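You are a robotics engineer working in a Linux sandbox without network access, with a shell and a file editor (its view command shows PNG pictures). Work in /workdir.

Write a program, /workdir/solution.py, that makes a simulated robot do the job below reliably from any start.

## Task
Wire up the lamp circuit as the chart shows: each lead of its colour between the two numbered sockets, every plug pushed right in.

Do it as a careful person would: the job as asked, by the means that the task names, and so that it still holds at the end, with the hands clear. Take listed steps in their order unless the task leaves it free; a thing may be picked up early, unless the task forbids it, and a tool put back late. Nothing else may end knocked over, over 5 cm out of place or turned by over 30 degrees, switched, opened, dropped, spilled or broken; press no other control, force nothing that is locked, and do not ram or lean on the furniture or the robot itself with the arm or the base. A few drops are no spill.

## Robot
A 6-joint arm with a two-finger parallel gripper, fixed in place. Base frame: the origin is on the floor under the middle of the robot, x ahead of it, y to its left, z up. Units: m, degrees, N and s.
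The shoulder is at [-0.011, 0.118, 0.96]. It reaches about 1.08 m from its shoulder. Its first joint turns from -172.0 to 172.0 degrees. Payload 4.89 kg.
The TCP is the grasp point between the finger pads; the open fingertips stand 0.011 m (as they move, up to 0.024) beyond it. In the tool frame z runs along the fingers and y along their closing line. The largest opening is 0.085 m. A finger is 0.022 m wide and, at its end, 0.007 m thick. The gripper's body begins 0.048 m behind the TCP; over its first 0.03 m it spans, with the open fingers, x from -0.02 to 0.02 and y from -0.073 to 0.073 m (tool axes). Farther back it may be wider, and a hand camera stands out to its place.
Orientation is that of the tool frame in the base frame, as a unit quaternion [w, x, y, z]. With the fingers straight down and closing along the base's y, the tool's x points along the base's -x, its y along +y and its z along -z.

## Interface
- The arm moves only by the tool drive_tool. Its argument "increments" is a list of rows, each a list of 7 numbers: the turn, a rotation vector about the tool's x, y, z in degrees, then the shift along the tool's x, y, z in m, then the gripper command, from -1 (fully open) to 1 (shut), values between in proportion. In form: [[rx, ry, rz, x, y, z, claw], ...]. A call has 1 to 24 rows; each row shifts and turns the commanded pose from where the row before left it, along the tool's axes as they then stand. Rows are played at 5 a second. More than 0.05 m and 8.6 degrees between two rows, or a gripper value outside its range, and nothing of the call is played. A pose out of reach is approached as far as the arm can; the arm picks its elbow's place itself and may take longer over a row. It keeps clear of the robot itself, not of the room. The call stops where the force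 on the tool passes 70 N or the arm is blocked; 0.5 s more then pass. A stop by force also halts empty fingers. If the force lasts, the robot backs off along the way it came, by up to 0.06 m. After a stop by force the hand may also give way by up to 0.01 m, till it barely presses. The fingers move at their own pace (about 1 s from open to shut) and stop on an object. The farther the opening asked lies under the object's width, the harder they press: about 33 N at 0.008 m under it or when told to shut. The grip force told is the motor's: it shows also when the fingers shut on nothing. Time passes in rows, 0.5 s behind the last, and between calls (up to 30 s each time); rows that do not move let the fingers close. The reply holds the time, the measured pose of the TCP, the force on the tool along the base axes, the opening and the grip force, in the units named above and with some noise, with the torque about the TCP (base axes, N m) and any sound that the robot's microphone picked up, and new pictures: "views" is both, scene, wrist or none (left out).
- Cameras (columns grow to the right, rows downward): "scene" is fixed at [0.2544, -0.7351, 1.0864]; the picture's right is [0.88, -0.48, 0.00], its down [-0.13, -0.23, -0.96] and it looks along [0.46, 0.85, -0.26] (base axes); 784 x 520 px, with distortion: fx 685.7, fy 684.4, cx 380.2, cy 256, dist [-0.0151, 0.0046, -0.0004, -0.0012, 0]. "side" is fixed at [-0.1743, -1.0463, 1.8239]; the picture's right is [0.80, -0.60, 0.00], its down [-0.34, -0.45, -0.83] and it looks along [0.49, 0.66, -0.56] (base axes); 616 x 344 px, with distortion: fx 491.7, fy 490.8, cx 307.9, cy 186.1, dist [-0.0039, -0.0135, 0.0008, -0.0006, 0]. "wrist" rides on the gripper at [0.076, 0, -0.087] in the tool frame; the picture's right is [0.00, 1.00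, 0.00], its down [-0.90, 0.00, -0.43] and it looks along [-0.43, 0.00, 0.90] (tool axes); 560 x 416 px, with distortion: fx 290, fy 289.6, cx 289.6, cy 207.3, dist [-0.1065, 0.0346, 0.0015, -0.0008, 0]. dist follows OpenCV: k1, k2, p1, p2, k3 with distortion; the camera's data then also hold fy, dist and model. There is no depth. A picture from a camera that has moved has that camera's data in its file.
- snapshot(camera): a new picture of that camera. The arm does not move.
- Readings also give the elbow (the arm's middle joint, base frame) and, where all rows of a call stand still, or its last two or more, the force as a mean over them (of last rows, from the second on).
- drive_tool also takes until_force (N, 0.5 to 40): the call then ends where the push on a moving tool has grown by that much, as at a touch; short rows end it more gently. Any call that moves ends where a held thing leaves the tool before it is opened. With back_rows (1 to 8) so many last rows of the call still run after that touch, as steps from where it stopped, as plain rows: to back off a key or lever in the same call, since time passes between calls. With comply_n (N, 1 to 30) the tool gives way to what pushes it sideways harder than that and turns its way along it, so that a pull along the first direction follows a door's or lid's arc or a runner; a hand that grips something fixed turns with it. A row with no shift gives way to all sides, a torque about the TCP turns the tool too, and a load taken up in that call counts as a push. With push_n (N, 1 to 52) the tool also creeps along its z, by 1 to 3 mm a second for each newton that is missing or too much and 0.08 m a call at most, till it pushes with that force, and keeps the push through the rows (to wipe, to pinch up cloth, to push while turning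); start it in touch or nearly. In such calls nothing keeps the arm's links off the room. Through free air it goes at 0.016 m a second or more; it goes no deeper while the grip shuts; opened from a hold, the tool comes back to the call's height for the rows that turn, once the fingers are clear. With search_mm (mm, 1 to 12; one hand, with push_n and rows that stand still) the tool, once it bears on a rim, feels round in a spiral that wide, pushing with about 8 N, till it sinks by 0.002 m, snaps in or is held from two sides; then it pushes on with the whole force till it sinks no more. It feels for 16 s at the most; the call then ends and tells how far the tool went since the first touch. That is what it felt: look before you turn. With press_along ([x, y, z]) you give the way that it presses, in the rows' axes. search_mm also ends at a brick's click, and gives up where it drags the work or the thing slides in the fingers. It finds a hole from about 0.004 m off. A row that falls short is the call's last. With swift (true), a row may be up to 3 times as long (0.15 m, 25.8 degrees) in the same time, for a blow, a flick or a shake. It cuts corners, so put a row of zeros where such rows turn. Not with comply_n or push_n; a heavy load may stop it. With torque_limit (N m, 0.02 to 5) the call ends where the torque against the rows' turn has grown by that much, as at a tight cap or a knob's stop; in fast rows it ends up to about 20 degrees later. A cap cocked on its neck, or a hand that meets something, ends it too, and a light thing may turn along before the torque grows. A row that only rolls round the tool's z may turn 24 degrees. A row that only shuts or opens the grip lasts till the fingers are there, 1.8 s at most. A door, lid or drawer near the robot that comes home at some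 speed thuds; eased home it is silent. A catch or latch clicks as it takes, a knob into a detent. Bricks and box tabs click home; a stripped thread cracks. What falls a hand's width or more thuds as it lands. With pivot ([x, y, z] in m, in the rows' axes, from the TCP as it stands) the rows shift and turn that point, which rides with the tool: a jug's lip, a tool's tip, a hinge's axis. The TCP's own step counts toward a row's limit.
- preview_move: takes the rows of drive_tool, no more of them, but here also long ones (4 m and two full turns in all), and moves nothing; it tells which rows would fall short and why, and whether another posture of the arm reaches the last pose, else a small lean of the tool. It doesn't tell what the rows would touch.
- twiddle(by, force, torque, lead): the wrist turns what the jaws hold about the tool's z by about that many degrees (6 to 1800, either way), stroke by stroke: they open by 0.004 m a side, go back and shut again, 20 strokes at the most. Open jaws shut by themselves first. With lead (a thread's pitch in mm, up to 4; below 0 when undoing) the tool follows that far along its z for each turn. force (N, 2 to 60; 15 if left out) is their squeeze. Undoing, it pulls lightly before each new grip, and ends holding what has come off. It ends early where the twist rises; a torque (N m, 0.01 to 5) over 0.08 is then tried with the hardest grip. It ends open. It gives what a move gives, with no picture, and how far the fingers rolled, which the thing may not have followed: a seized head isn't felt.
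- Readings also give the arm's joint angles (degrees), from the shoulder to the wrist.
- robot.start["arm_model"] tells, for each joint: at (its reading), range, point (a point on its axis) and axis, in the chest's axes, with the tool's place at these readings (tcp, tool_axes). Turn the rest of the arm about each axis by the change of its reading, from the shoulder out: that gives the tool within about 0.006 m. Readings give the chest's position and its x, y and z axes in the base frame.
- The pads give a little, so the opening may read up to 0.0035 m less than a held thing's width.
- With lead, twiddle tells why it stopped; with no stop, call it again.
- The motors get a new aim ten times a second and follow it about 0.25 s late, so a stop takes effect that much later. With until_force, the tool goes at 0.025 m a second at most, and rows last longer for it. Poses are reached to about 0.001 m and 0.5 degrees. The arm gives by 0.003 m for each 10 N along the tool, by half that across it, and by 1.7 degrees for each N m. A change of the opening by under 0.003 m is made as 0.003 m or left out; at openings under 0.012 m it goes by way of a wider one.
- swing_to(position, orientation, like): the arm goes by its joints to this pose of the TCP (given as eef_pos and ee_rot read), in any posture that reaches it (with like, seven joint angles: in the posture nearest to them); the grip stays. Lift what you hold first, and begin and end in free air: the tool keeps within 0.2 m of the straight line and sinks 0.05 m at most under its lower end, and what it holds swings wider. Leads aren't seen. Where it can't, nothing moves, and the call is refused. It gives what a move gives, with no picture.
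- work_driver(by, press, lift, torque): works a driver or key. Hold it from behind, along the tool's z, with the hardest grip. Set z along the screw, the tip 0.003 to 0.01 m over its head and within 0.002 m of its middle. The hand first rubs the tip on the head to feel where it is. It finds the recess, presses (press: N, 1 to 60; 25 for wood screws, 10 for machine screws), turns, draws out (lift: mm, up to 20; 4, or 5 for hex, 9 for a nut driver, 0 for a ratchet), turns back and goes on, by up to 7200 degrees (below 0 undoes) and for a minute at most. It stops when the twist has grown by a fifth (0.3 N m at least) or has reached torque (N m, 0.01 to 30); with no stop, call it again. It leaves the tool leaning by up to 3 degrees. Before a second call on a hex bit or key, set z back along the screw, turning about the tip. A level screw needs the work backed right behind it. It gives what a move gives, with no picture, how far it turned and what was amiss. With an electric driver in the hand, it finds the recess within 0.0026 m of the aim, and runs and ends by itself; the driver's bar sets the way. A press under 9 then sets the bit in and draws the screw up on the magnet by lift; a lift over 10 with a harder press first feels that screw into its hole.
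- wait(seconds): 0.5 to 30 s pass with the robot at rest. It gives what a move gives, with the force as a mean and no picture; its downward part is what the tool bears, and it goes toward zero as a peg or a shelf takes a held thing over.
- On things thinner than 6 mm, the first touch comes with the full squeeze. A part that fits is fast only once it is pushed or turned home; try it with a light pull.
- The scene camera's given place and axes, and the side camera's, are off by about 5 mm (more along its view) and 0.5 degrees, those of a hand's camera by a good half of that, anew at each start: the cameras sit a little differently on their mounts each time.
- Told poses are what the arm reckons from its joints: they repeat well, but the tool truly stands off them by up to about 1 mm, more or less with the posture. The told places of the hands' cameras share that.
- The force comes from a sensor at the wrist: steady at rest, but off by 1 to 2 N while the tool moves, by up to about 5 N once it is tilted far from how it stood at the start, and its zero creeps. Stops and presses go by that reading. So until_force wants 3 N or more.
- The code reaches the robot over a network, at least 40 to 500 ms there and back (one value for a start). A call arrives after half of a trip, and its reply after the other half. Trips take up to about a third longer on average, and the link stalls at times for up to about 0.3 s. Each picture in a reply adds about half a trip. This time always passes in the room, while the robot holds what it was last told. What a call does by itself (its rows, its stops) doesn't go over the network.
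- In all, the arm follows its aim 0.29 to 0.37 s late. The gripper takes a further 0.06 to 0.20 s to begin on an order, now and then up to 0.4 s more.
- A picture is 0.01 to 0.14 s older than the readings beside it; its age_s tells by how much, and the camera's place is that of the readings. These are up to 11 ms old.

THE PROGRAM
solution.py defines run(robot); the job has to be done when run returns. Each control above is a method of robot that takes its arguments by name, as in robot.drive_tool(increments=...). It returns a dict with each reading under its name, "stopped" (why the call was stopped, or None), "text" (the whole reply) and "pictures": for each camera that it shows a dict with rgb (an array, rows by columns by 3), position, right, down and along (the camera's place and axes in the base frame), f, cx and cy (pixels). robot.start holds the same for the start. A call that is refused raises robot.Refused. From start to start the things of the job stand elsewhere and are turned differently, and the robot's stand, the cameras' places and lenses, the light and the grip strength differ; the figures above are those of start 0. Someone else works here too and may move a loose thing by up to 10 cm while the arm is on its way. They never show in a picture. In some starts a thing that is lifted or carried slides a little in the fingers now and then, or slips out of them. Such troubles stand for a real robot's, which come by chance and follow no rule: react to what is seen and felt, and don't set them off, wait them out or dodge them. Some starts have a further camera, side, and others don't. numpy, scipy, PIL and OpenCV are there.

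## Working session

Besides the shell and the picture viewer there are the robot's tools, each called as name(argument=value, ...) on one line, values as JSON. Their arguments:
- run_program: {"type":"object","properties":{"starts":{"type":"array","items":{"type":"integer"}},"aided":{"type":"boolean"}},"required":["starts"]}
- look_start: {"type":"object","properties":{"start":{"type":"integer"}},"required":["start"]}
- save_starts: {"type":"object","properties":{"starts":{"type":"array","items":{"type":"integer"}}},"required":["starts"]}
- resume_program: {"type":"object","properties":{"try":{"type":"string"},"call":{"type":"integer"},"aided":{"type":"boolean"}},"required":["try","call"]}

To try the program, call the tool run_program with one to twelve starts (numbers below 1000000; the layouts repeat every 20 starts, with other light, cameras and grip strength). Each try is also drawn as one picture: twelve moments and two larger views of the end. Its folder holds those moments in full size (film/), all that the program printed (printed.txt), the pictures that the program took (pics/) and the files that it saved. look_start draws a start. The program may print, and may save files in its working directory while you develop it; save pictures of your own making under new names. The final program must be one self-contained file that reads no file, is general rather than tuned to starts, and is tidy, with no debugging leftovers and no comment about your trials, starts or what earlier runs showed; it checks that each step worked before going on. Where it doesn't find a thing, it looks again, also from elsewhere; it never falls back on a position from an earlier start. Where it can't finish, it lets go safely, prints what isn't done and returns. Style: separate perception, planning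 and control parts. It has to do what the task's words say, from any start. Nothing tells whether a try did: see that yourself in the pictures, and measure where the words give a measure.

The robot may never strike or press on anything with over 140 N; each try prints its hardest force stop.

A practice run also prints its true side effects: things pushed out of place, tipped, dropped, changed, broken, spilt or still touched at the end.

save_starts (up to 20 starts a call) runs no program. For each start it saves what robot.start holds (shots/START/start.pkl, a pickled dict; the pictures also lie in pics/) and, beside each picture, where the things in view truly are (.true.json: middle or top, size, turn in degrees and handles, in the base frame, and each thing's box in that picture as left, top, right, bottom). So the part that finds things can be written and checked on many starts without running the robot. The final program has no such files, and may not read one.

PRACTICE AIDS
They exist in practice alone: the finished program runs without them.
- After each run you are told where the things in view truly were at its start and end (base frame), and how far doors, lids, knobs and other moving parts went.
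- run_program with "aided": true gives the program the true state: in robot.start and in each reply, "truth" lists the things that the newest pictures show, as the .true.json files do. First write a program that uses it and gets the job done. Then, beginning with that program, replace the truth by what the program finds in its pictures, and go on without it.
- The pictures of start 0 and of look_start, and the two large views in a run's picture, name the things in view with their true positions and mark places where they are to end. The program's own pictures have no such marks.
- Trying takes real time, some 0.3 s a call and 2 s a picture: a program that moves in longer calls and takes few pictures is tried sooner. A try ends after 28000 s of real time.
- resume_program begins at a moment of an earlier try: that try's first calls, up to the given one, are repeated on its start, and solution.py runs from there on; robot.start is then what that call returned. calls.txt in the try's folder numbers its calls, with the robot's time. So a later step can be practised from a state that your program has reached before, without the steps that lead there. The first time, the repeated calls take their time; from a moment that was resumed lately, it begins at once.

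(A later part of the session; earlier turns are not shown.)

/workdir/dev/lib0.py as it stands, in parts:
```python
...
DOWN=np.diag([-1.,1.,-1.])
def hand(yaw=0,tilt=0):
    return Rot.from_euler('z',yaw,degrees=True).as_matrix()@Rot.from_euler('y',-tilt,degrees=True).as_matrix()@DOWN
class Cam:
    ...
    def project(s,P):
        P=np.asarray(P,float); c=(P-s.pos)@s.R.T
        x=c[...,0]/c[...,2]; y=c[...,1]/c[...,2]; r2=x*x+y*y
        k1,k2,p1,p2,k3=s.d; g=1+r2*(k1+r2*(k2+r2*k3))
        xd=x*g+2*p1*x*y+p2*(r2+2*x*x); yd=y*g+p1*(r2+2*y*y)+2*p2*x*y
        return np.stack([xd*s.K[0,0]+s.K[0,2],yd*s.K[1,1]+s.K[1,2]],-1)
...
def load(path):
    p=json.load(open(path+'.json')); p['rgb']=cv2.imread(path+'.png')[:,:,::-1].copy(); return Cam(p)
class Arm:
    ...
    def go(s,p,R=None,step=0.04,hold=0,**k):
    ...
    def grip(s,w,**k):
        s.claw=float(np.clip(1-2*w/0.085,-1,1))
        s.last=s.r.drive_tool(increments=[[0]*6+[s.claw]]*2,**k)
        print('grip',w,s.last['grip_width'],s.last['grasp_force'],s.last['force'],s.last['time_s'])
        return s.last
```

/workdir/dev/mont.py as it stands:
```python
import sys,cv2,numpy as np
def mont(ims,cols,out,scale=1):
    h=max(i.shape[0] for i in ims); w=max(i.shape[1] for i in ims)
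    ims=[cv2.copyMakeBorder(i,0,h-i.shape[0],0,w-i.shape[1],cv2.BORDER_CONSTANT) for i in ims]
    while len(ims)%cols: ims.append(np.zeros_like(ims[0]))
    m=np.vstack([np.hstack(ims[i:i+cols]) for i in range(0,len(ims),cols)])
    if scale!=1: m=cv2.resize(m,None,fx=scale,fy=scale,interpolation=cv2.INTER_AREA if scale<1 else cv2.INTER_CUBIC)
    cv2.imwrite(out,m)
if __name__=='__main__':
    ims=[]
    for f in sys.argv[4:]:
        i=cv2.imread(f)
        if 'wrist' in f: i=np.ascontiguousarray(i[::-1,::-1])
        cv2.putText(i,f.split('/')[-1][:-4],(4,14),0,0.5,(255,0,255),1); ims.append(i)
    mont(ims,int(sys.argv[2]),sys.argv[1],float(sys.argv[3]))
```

View /workdir/v/a.png

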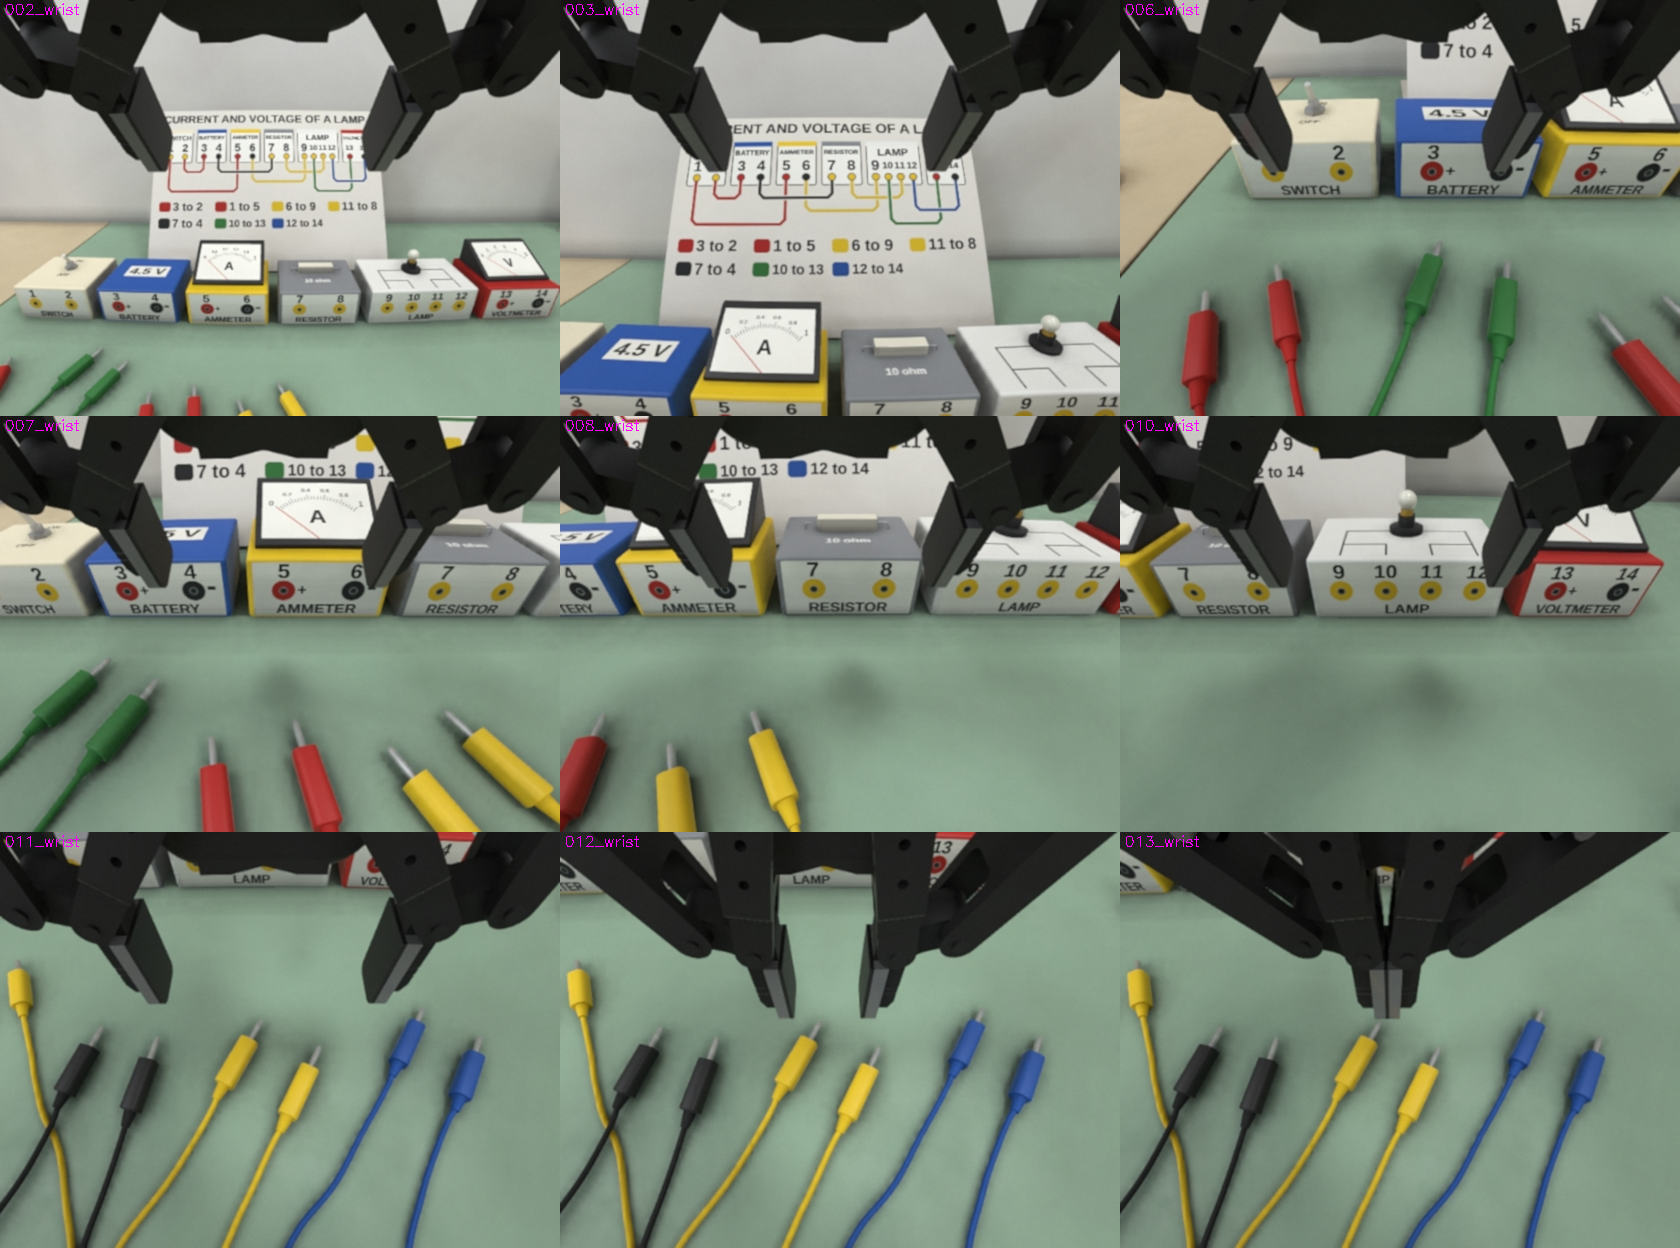

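```bash
cd /workdir; cat > dev/m1.py <<'EOF'
import sys; sys.path.insert(0,'dev')
from lib0 import *
from mont import mont
def rect(c,o,u,v,w,h,res):
    X,Y=np.meshgrid(np.arange(w),np.arange(h))
    P=np.array(o)+X[...,None]*res*np.array(u)+Y[...,None]*res*np.array(v)
    px=c.project(P).astype(np.float32)
    return cv2.remap(c.rgb[:,:,::-1],px[...,0],px[...,1],cv2.INTER_CUBIC)
if __name__=='__main__':
    ims=[]
    for n in ['002','006','007','008','010']:
        c=load(f'runs/002_start0/pics/{n}_wrist')
        im=rect(c,[0.841,0.40,0.81],[0,-1,0],[0,0,-1],1560,160,0.0005)
        for k in range(0,1560,100): cv2.line(im,(k,150),(k,160),(255,0,255))
        ims.append(im)
    c=load(f'runs/002_start0/pics/011_wrist')
    im=rect(c,[0.70,-0.02,0.746],[0,-1,0],[-1,0,0],1560,600,0.0002)
    cv2.imwrite('v/a.png',np.vstack(ims+[im]))
EOF
python3 dev/m1.py
```

```text
(no output)
```

View /workdir/v/a.png

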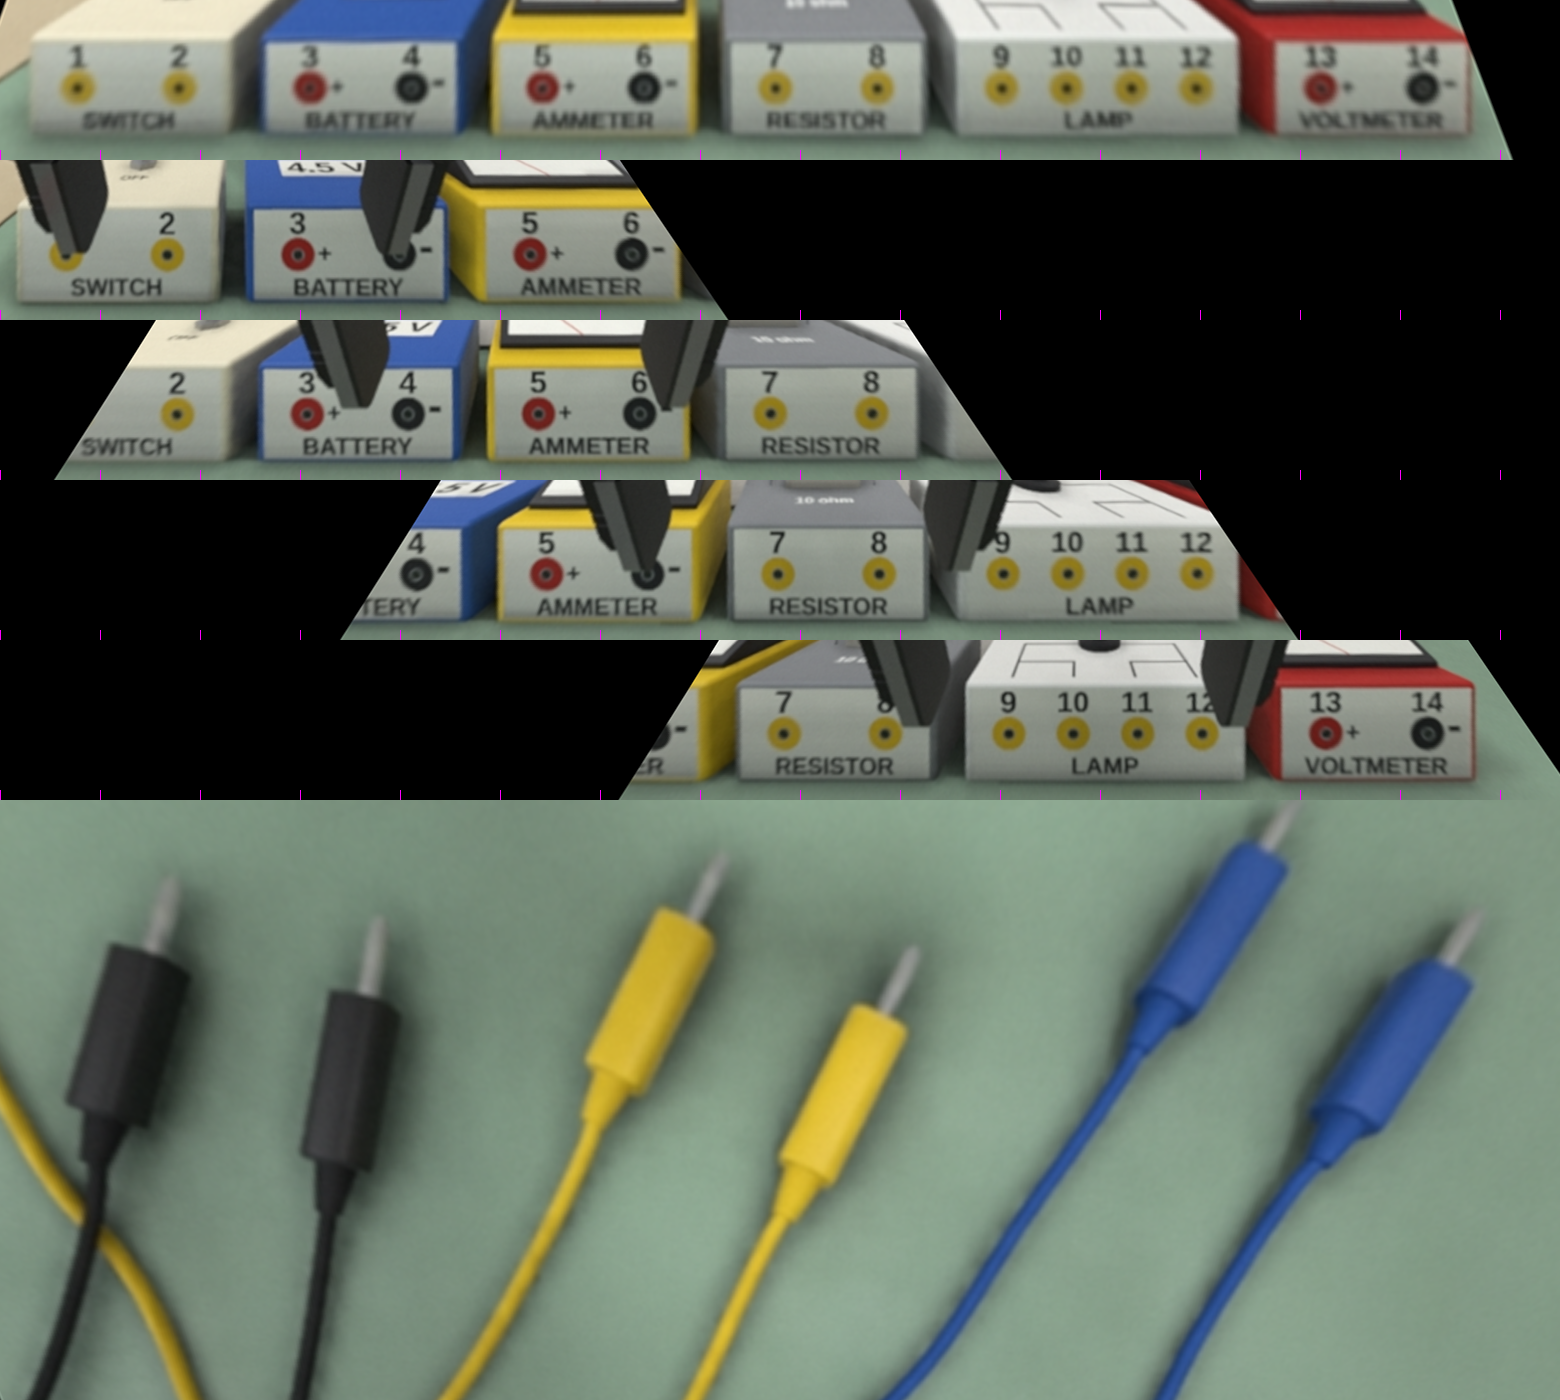

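```bash
cd /workdir; cat > solution.py <<'EOF'
import sys; sys.path.insert(0,'/workdir/dev')
from lib0 import *
def run(robot):
    a=Arm(robot); t0=time.time()
    a.go([0.78,-0.12,0.80],hand(0,0))
    for i in range(2):
        a.last=robot.drive_tool(increments=[[0]*6+[-1]]); print('still',a.p,a.last['ee_rot'])
    for i in range(3):
        a.last=robot.drive_tool(increments=[[0,0,0,0,0.0005,0,-1]]); print('small',a.p,a.last['ee_rot'])
    for w in [0.04,0.026,0.012]:
        a.grip(w)
        a.go([0.78,-0.12,0.772],hand(0,0))
        a.go([0.78,-0.12,0.755],hand(0,0),step=0.002,until_force=4)
        print('touch',w,a.p, a.last['text'] if w==0.04 else '')
        a.go([0.78,-0.12,0.78],hand(0,0))
    a.grip(0.028)
    a.go([0.78,-0.12,0.82],hand(0,0))
    d=np.array([np.cos(np.radians(13)),np.sin(np.radians(13)),0])
    c=np.array([0.708,0.163,0.766])-0.004*d
    a.go(c+[0,0,0.05],hand(13,0),views='wrist')
    a.go(c,hand(13,0),hold=1,views='wrist')
    a.grip(0.0,views='both')
    a.go(c+[0,0,0.03],hand(13,0),views='both')
    a.go([0.79,0.131,0.783],hand(0,0),hold=1,views='both')
    a.go([0.80,0.131,0.783],hand(0,0),hold=1,views='wrist')
    a.go([0.835,0.131,0.783],hand(0,0),step=0.002,until_force=4,views='both'); print(a.last['text'])
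    print(time.time()-t0)
EOF
```

```text
(no output)
```

run_program(starts=[0])

```text
start 0: the program ran to its end; ended at 37 s after 27 calls; force stops 0; side effects: lead red a is still touched; picture: runs/003_start0/film.png
truly, at the start (base frame, m): red lead middle [0.588, 0.113, 0.742]; red plug middle [0.708, 0.163, 0.746], turned -77.0 degrees; red plug middle [0.718, 0.12, 0.746], turned -77.0 degrees; red lead middle [0.619, 0.298, 0.744]; red plug middle [0.724, 0.372, 0.746], turned -68.0 degrees; red plug middle [0.744, 0.337, 0.746], turned -68.0 degrees; yellow lead middle [0.541, -0.115, 0.742]; yellow plug middle [0.666, -0.152, 0.746], turned -116.0 degrees; yellow plug middle [0.646, -0.192, 0.746], turned -116.0 degrees; yellow lead middle [0.6, -0.01, 0.742]; yellow plug middle [0.704, 0.067, 0.746], turned -64.0 degrees; yellow plug middle [0.724, 0.028, 0.746], turned -63.0 degrees; black lead middle [0.53, -0.036, 0.742]; black plug middle [0.659, -0.044, 0.747], turned -104.0 degrees; black plug middle [0.65, -0.089, 0.746], turned -100.0 degrees; green lead middle [0.636, 0.287, 0.743]
truly, at the end (base frame, m): red lead middle [0.661, 0.14, 0.745]; red plug middle [0.814, 0.131, 0.762], turned -90.0 degrees; red plug middle [0.745, 0.103, 0.746], turned -78.0 degrees; red lead middle [0.619, 0.298, 0.744]; red plug middle [0.724, 0.372, 0.746], turned -68.0 degrees; red plug middle [0.744, 0.337, 0.746], turned -68.0 degrees; yellow lead middle [0.541, -0.115, 0.742]; yellow plug middle [0.666, -0.152, 0.746], turned -116.0 degrees; yellow plug middle [0.646, -0.192, 0.746], turned -116.0 degrees; yellow lead middle [0.6, -0.01, 0.742]; yellow plug middle [0.704, 0.067, 0.746], turned -64.0 degrees; yellow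 plug middle [0.724, 0.028, 0.746], turned -63.0 degrees; black lead middle [0.53, -0.036, 0.742]; black plug middle [0.659, -0.044, 0.747], turned -104.0 degrees; black plug middle [0.65, -0.089, 0.746], turned -100.0 degrees; green lead middle [0.636, 0.287, 0.743]
 t 16.0 F [0.6, -0.6, 0.8] w 0.0261 0.0 None
go [ 0.78  -0.12   0.755] err mm [0.4 0.6 8.7] deg 0.00 t 17.9 F [0.2, -0.7, 0.9] w 0.0261 0.1 stopped in row 7: the force on the tool changed by as much as was asked; the commanded pose now lies on the row's line, as far along as the tool got
touch 0.026 [ 0.7804 -0.1194  0.7637] 
go [ 0.78 -0.12  0.78] err mm [-0.3 -0.4  0.2] deg 0.00 t 18.8 F [-0.3, 0.1, -0.2] w 0.0261 0.2 None
grip 0.012 0.0119 0.0 [-0.2, 0.0, 0.0] 20.2
go [ 0.78  -0.12   0.772] err mm [-0.3 -0.5 -0.1] deg 0.00 t 21.0 F [-0.3, -0.1, 0.3] w 0.0119 0.0 None
go [ 0.78  -0.12   0.755] err mm [0.3 0.3 9.3] deg 0.00 t 22.8 F [-0.1, -0.2, 1.8] w 0.0119 0.1 stopped in row 6: the force on the tool changed by as much as was asked; the commanded pose now lies on the row's line, as far along as the tool got
touch 0.012 [ 0.7803 -0.1197  0.7643] 
go [ 0.78 -0.12  0.78] err mm [-0.5 -0.4 -0.2] deg 0.11 t 23.6 F [-0.8, 0.1, 0.0] w 0.0119 0.1 None
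grip 0.028 0.0281 0.0 [-0.5, 0.4, 0.1] 24.9
go [ 0.78 -0.12  0.82] err mm [-0.2  0.8 -0.3] deg 0.11 t 25.9 F [0.1, -0.5, -0.2] w 0.0281 0.1 None
go [0.7041 0.1621 0.816 ] err mm [-0.  -0.1 -0. ] deg 0.23 t 28.3 F [0.2, -0.1, 0.3] w 0.0281 0.0 None
go [0.7041 0.1621 0.766 ] err mm [-0.  -0.2  0.3] deg 0.41 t 29.5 F [-0.1, 0.1, 0.5] w 0.0281 0.1 None
grip 0.0 0.0125 33.2 [0.2, 0.3, 0.5] 31.2
go [0.7041 0.1621 0.796 ] err mm [-0.3 -0.3  0.3] deg 0.18 t 32.1 F [-0.1, 0.1, -0.3] w 0.0125 32.7 None
go [0.79  0.131 0.783] err mm [-0.1  0.9  0.1] deg 0.50 t 33.6 F [0.1, 0.2, 0.0] w 0.0125 33.0 None
go [0.8   0.131 0.783] err mm [0.4 0.  0.1] deg 0.43 t 34.7 F [-0.9, -0.1, 0.4] w 0.0125 32.7 None
go [0.835 0.131 0.783] err mm [-25.2   0.1  -0.4] deg 0.16 t 36.9 F [-1.8, 0.4, 0.4] w 0.0125 32.4 stopped in row 8: the force on the tool changed by as much as was asked; the commanded pose now lies on the row's line, as far along as the tool got
time_s: 36.9
eef_pos: [0.8098, 0.1311, 0.7826]
ee_rot: [-0.001, 0.001, 1.0, 0.0]
force: [-1.8, 0.4, 0.4]
torque: [-0.04, 0.01, 0.01]
grip_width: 0.0125
grasp_force: 32.4
joint angles: [-0.2, 49.1, 0.0, 74.0, 122.9, 90.0, -0.1]
elbow: [0.3809, 0.006, 1.2389]
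joints allow a turn about the tool's z of: [170.0, -170.0]
chest position: [0.0001, -0.0, 0.9602]
chest axes: [[1.0, 0.0, 0.0001], [0.0, 1.0, 0.0], [-0.0001, 0.0, 1.0]]
stopped in row 8: the force on the tool changed by as much as was asked; the commanded pose now lies on the row's line, as far along as the tool got
27.56872820854187
```

```bash
cd /workdir; head -14 runs/003_start0/printed.txt | cut -c1-170; ls runs/003_start0/pics/*wrist.png; python3 - <<'EOF'
import cv2,glob,numpy as np,sys
sys.path.insert(0,'dev')
from mont import mont
fs=sorted(glob.glob('runs/003_start0/pics/*wrist.png'))[-6:]
ims=[cv2.resize(cv2.imread(f)[::-1,::-1][90:300,170:370],None,fx=2.5,fy=2.5,interpolation=cv2.INTER_CUBIC) for f in fs]
fs=sorted(glob.glob('runs/003_start0/pics/*scene.png'))[-3:]
ims+=[cv2.resize(cv2.imread(f)[200:350,330:473],None,fx=3.5,fy=3.5,interpolation=cv2.INTER_CUBIC) for f in fs]
mont(ims,3,'v/a.png')
EOF
```

```text
go [ 0.78 -0.12  0.8 ] err mm [-0.3  0.9  0.1] deg 0.16 t 4.2 F [-0.4, 0.4, 0.6] w 0.0853 0.0 None
still [ 0.7797 -0.1192  0.7998] [0.0, 0.0, 1.0, 0.0]
still [ 0.7796 -0.1192  0.7999] [0.0, 0.0, 1.0, 0.0]
small [ 0.7802 -0.1183  0.7996] [0.0, 0.0, 1.0, 0.0]
small [ 0.7802 -0.1184  0.7996] [0.0, 0.0, 1.0, 0.0]
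small [ 0.7802 -0.1184  0.7996] [0.0, 0.0, 1.0, 0.0]
grip 0.04 0.04 0.1 [-0.4, 0.3, 0.6] 10.2
go [ 0.78  -0.12   0.772] err mm [-0.7 -0.3 -0.2] deg 0.11 t 11.1 F [0.6, 0.1, 0.7] w 0.04 0.1 None
go [ 0.78  -0.12   0.755] err mm [-0.3 -0.5  7.6] deg 0.00 t 13.1 F [-0.2, -0.1, 1.0] w 0.04 0.0 stopped in row 7: the force on the tool changed by as much as was asked; 
touch 0.04 [ 0.7797 -0.1205  0.7626] time_s: 13.1
eef_pos: [0.7797, -0.1205, 0.7626]
ee_rot: [0.0, 0.0, 1.0, 0.0]
force: [-0.2, -0.1, 1.0]
torque: [0.01, -0.03, 0.01]
runs/003_start0/pics/000_wrist.png
runs/003_start0/pics/025_wrist.png
runs/003_start0/pics/027_wrist.png
runs/003_start0/pics/028_wrist.png
runs/003_start0/pics/029_wrist.png
runs/003_start0/pics/030_wrist.png
runs/003_start0/pics/031_wrist.png
runs/003_start0/pics/032_wrist.png
```

View /workdir/v/a.png

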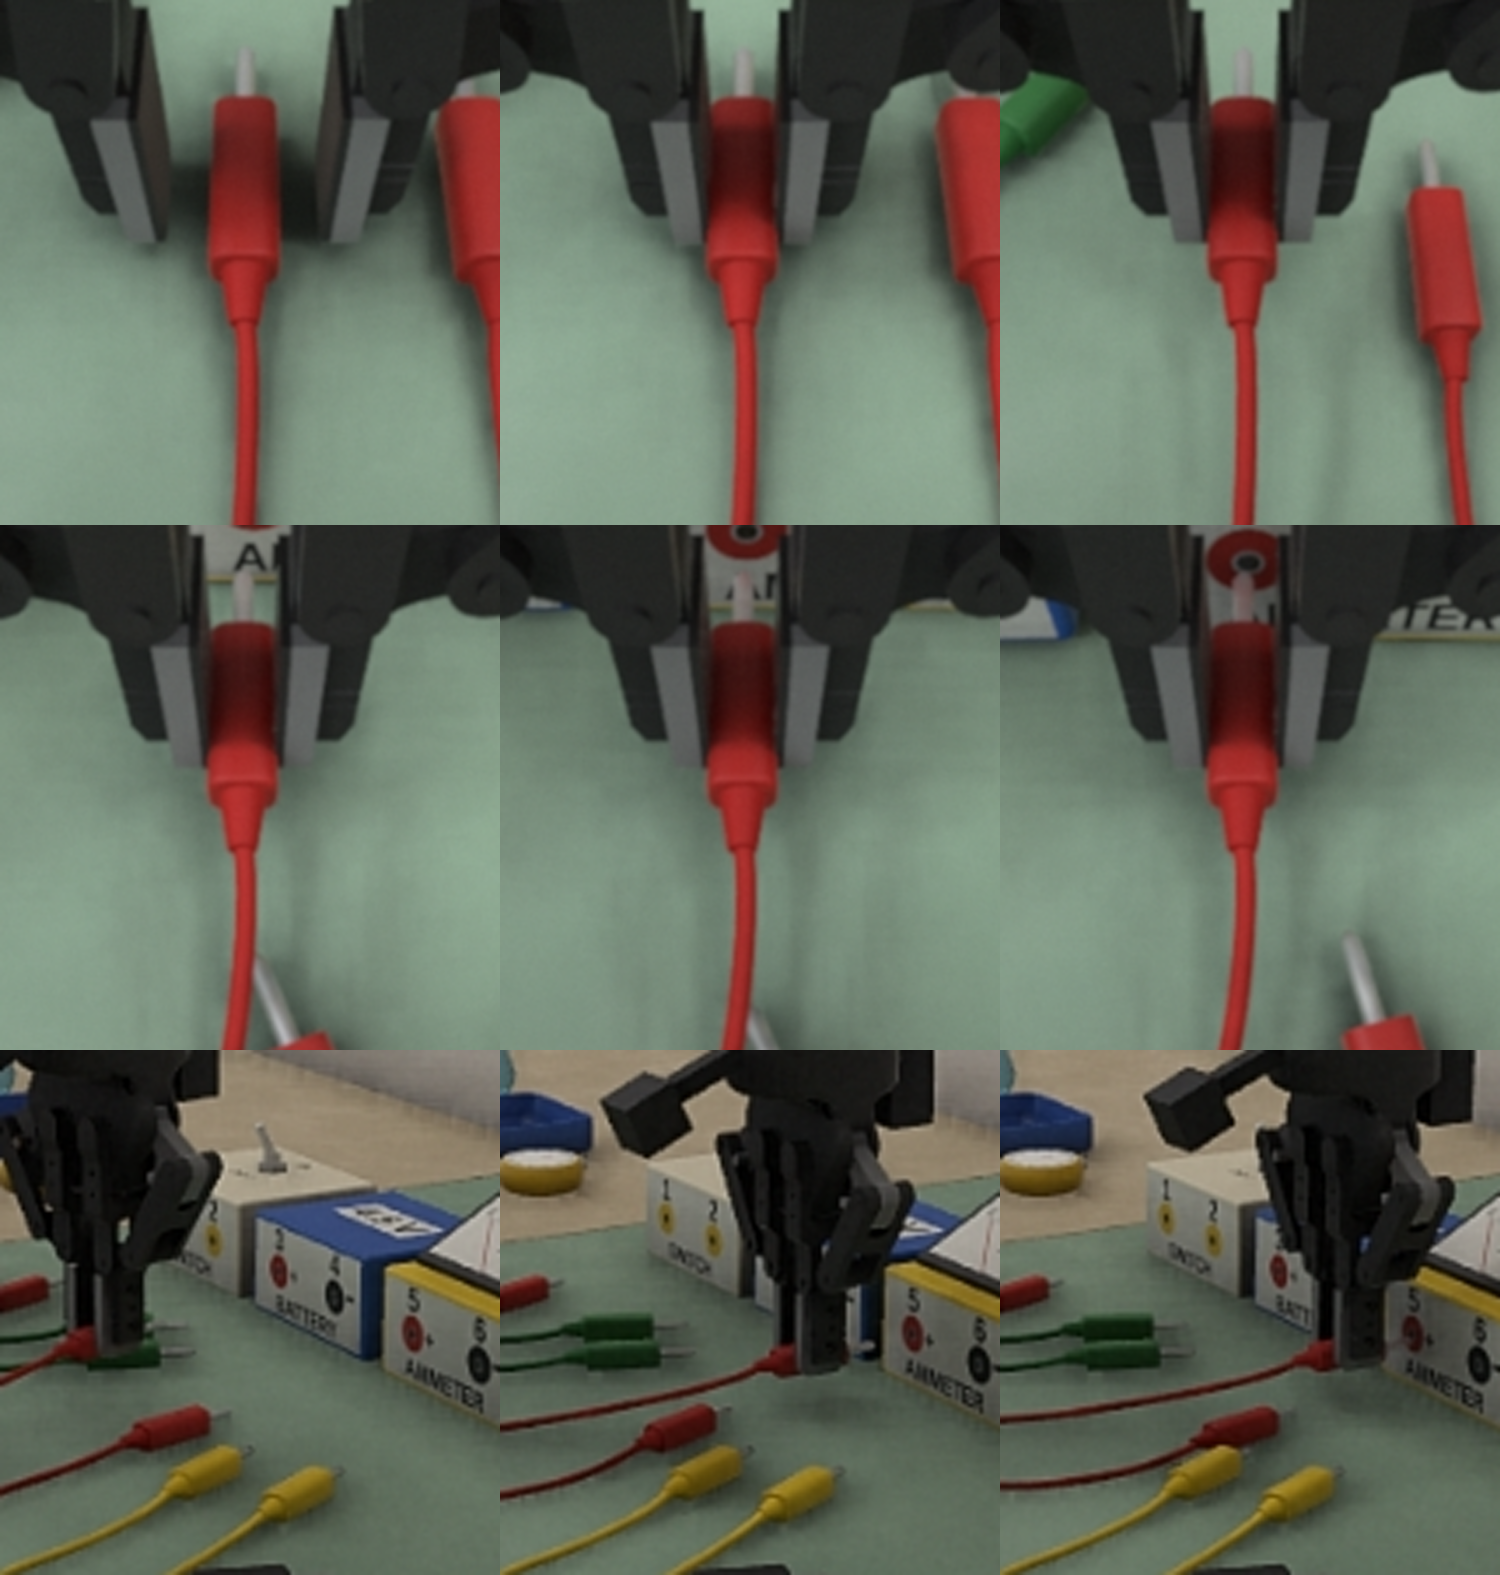

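```bash
cd /workdir; grep -E "touch" runs/003_start0/printed.txt | cut -c1-60; cat > solution.py <<'EOF'
import sys; sys.path.insert(0,'/workdir/dev')
from lib0 import *
def run(robot):
    a=Arm(robot); a.claw=1
    def step(v,n=1,hold=0,**k):
        v=DOWN.T@np.array(v)*1e-3
        a.last=robot.drive_tool(increments=[[0,0,0,*map(float,v),a.claw]]*n+[[0]*6+[a.claw]]*hold,**k)
        l=a.last; print(np.round(a.p*1e3,1),l['force'],l['torque'],l['grip_width'],l['time_s'],(l['stopped'] or '')[:30], {k:v for k,v in l.items() if 'sound' in k or 'hear' in k})
    for i in range(4): step([0,1,0])
    for i in range(4): step([0,-1,0])
    for i in range(4): step([0,0,1])
    for i in range(2): step([0,0,-1])
    step([1,0,0],8)
    for i in range(24):
        step([1,0,0])
        if a.last['force'][0]<-40: break
    print(a.last['text'])
    robot.snapshot(camera='wrist');robot.snapshot(camera='scene')
    step([-1,0,0],6)
    a.grip(0.024,views='both')
    step([0,0,10],5,views='both')
EOF
```

```text
touch 0.04 [ 0.7797 -0.1205  0.7626] time_s: 13.1
touch 0.026 [ 0.7804 -0.1194  0.7637] 
touch 0.012 [ 0.7803 -0.1197  0.7643] 
```

resume_program(try="003_start0", call=26)

```text
start 0: the program ran to its end; ended at 74 s after 44 calls; force stops 0; side effects: none; picture: runs/004_start0/film.png
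truly, at the start (base frame, m): red lead middle [0.588, 0.113, 0.742]; red plug middle [0.708, 0.163, 0.746], turned -77.0 degrees; red plug middle [0.718, 0.12, 0.746], turned -77.0 degrees; red lead middle [0.619, 0.298, 0.744]; red plug middle [0.724, 0.372, 0.746], turned -68.0 degrees; red plug middle [0.744, 0.337, 0.746], turned -68.0 degrees; yellow lead middle [0.541, -0.115, 0.742]; yellow plug middle [0.666, -0.152, 0.746], turned -116.0 degrees; yellow plug middle [0.646, -0.192, 0.746], turned -116.0 degrees; yellow lead middle [0.6, -0.01, 0.742]; yellow plug middle [0.704, 0.067, 0.746], turned -64.0 degrees; yellow plug middle [0.724, 0.028, 0.746], turned -63.0 degrees; black lead middle [0.53, -0.036, 0.742]; black plug middle [0.659, -0.044, 0.747], turned -104.0 degrees; black plug middle [0.65, -0.089, 0.746], turned -100.0 degrees; green lead middle [0.636, 0.287, 0.743]
truly, at the end (base frame, m): red lead middle [0.682, 0.14, 0.746]; red plug middle [0.831, 0.13, 0.766], turned -90.0 degrees; red plug middle [0.77, 0.083, 0.746], turned -93.0 degrees; red lead middle [0.619, 0.298, 0.744]; red plug middle [0.724, 0.372, 0.746], turned -68.0 degrees; red plug middle [0.744, 0.337, 0.746], turned -68.0 degrees; yellow lead middle [0.541, -0.115, 0.742]; yellow plug middle [0.666, -0.152, 0.746], turned -116.0 degrees; yellow plug middle [0.646, -0.192, 0.746], turned -116.0 degrees; yellow lead middle [0.6, -0.01, 0.742]; yellow plug middle [0.704, 0.067, 0.746], turned -64.0 degrees; yellow plug middle [0.724, 0.028, 0.746], turned -63.0 degrees; black lead middle [0.53, -0.036, 0.742]; black plug middle [0.659, -0.044, 0.747], turned -104.0 degrees; black plug middle [0.65, -0.089, 0.746], turned -100.0 degrees; green lead middle [0.636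, 0.287, 0.743]
, -0.6, 0.0] [0.08, -0.07, -0.01] 0.0125 48.8  {}
[809.6 130.8 784.7] [-0.5, -0.5, -0.3] [0.07, -0.07, 0.01] 0.0125 49.6  {}
[810.3 130.2 784.6] [-0.7, -0.5, -0.2] [0.07, -0.09, 0.0] 0.0125 50.5  {}
[810.6 130.6 784.9] [-4.3, -0.6, 1.5] [0.0, -0.02, 0.0] 0.0125 51.3  {}
[810.6 130.6 784.9] [-4.8, -0.9, 1.1] [0.02, -0.09, -0.02] 0.0125 52.1  {}
[813.4 130.4 785.8] [-2.1, -1.4, 2.6] [0.07, -0.15, -0.01] 0.0125 53.0  {}
[814.6 130.2 786. ] [-2.7, -1.4, 2.7] [-0.02, -0.11, -0.04] 0.0125 53.8  {}
[815.7 130.4 786.1] [-4.2, -1.1, 3.7] [-0.09, -0.1, -0.04] 0.0125 54.6  {}
[815.7 130.4 786.1] [-3.5, -1.5, 3.0] [-0.04, -0.02, -0.05] 0.0125 55.5  {}
[817.1 130.3 786. ] [-3.4, -1.8, 3.3] [0.01, -0.1, -0.05] 0.0125 56.3  {}
[818.2 130.4 786. ] [-3.6, -1.4, 3.3] [-0.05, -0.13, -0.04] 0.0125 57.2  {}
[819.  130.4 785.8] [-3.2, -0.9, 3.6] [-0.12, -0.08, -0.05] 0.0125 58.0  {}
[819.7 130.1 786.1] [-3.3, -1.3, 3.5] [-0.06, -0.1, -0.05] 0.0125 58.8  {}
[820.7 130.4 786. ] [-3.1, -1.7, 3.3] [0.0, -0.07, -0.04] 0.0125 59.7  {}
[821.2 130.4 786. ] [-4.4, -1.3, 3.7] [-0.07, -0.03, -0.04] 0.0125 60.5  {}
[822.  130.2 786.1] [-6.5, -0.2, 4.4] [-0.11, 0.02, -0.02] 0.0125 61.3  {}
[822.7 130.2 786.3] [-8.6, -2.7, 4.4] [-0.03, 0.0, -0.07] 0.0125 62.2  {}
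[822.9 130.2 786.4] [-9.3, -3.0, 4.8] [-0.02, 0.09, -0.08] 0.0125 63.0  {}
[823.4 130.3 786.2] [-11.6, -1.8, 4.9] [-0.07, 0.04, -0.05] 0.0125 63.9  {}
[823.7 130.2 786.2] [-12.4, -1.5, 5.3] [-0.08, 0.09, -0.05] 0.0125 64.7  {}
[826.2 130.2 786.1] [-8.6, -2.3, 4.4] [-0.09, 0.1, -0.07] 0.0125 65.5  {'heard': 'snap'}
[826.7 130.2 786.2] [-9.1, -2.5, 4.4] [-0.09, 0.08, -0.08] 0.0125 66.4  {}
[827.9 130.2 786.3] [-10.3, -1.8, 4.3] [-0.05, 0.08, -0.04] 0.0125 67.3  {}
[828.  130.2 786.3] [-13.5, -1.6, 5.3] [-0.08, 0.06, -0.02] 0.0125 68.1  {}
[828.  130.2 786.3] [-17.9, -2.9, 8.1] [-0.11, 0.23, 0.01] 0.0125 69.0  {}
time_s: 69.0
eef_pos: [0.828, 0.1302, 0.7863]
ee_rot: [-0.008, 0.002, 1.0, -0.002]
force: [-17.9, -2.9, 8.1]
torque: [-0.11, 0.23, 0.01]
grip_width: 0.0125
grasp_force: 32.6
joint angles: [-0.2, 51.4, 0.0, 68.5, 119.0, 90.2, -0.1]
elbow: [0.392, 0.0061, 1.2249]
joints allow a turn about the tool's z of: [170.0, -170.0]
chest position: [-0.0004, -0.0001, 0.9602]
chest axes: [[1.0, 0.0, 0.0006], [0.0, 1.0, 0.0001], [-0.0006, -0.0001, 1.0]]
[827.6 130.2 785.9] [1.6, -1.4, 2.5] [-0.03, -0.12, -0.01] 0.0125 71.0  {}
grip 0.024 0.0244 0.1 [0.2, -0.4, 0.8] 72.2
[826.7 130.7 834.7] [-0.4, 0.1, 0.1] [0.0, -0.06, -0.01] 0.0244 73.9  {}
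```

```bash
cd /workdir; head -16 runs/004_start0/printed.txt | cut -c1-100; python3 - <<'EOF'
import cv2,glob,numpy as np,sys
sys.path.insert(0,'dev')
from mont import mont
fs=sorted(glob.glob('runs/004_start0/pics/*wrist.png'))[-3:]
ims=[cv2.resize(cv2.imread(f)[::-1,::-1][70:280,170:370],None,fx=2.5,fy=2.5,interpolation=cv2.INTER_CUBIC) for f in fs]
fs=sorted(glob.glob('runs/004_start0/pics/*scene.png'))[-3:]
ims+=[cv2.resize(cv2.imread(f)[200:350,370:513],None,fx=3.5,fy=3.5,interpolation=cv2.INTER_CUBIC) for f in fs]
mont(ims,3,'v/a.png',0.8)
EOF
```

```text
[800.6 131.7 782.9] [-0.7, -0.5, 0.3] [0.06, -0.09, 0.01] 0.0125 35.6  {}
[800.1 133.1 782.9] [-0.6, -0.2, 0.2] [0.01, -0.08, 0.0] 0.0125 36.5  {}
[800.7 134.1 782.9] [-1.2, -0.2, -0.1] [0.03, -0.17, 0.02] 0.0125 37.3  {}
[800.7 134.1 783. ] [-0.6, -0.1, 0.4] [0.01, -0.09, 0.01] 0.0125 38.1  {}
[800.7 134.1 782.9] [-0.5, -0.3, 0.3] [0.04, -0.07, 0.01] 0.0125 39.0  {}
[800.5 132.9 783. ] [-1.2, -0.1, -0.2] [0.02, -0.16, 0.01] 0.0125 39.8  {}
[800.5 131.5 782.9] [-0.7, 0.0, 0.2] [-0.02, -0.08, 0.01] 0.0125 40.7  {}
[800.2 130.8 783.2] [-0.6, 0.0, 0.6] [0.0, -0.07, 0.01] 0.0125 41.5  {}
[800.2 130.9 784.1] [-0.4, 0.0, -0.3] [-0.01, -0.04, 0.01] 0.0125 42.3  {}
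[800.2 130.9 785.3] [-0.2, -0.3, -0.3] [0.05, -0.01, -0.01] 0.0125 43.2  {}
[800.1 130.8 786.1] [-0.1, -0.1, 0.1] [0.03, 0.0, -0.01] 0.0125 44.0  {}
[800.2 130.9 787.1] [-0.2, 0.3, -0.1] [-0.06, 0.0, 0.0] 0.0125 44.8  {}
[800.3 130.9 786.2] [-0.5, -0.1, 0.0] [0.0, -0.05, 0.01] 0.0125 45.7  {}
[800.4 130.8 784.9] [-0.3, 0.3, 0.0] [-0.04, -0.04, 0.02] 0.0125 46.5  {}
[808.3 130.2 784.7] [-0.5, -0.6, 0.0] [0.08, -0.07, -0.01] 0.0125 48.8  {}
[809.6 130.8 784.7] [-0.5, -0.5, -0.3] [0.07, -0.07, 0.01] 0.0125 49.6  {}
```

View /workdir/v/a.png

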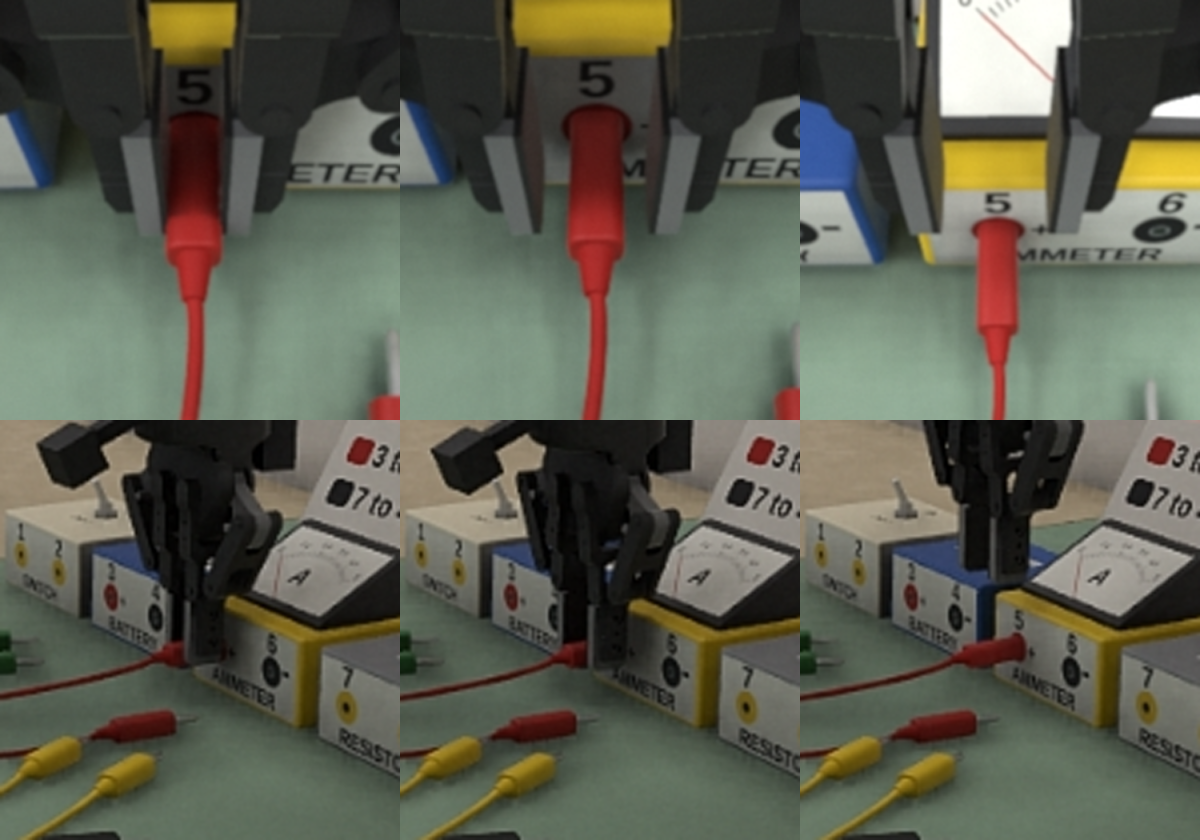

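```bash
cd /workdir; cat > solution.py <<'EOF'
import sys; sys.path.insert(0,'/workdir/dev')
from lib0 import *
def run(robot):
    a=Arm(robot); print=lambda *a:None
    import lib0; lib0.print=print
    a.go([0.48,0.05,1.05],hand(0,40),hold=1,views='wrist')
    a.go([0.64,0.05,1.10],hand(0,20),hold=1,views='wrist')
    a.go([0.68,0.2,1.0],hand(0,-20),hold=1,views='wrist')
    a.go([0.68,-0.12,1.0],hand(0,-20),hold=1,views='wrist')
EOF
```

```text
(no output)
```

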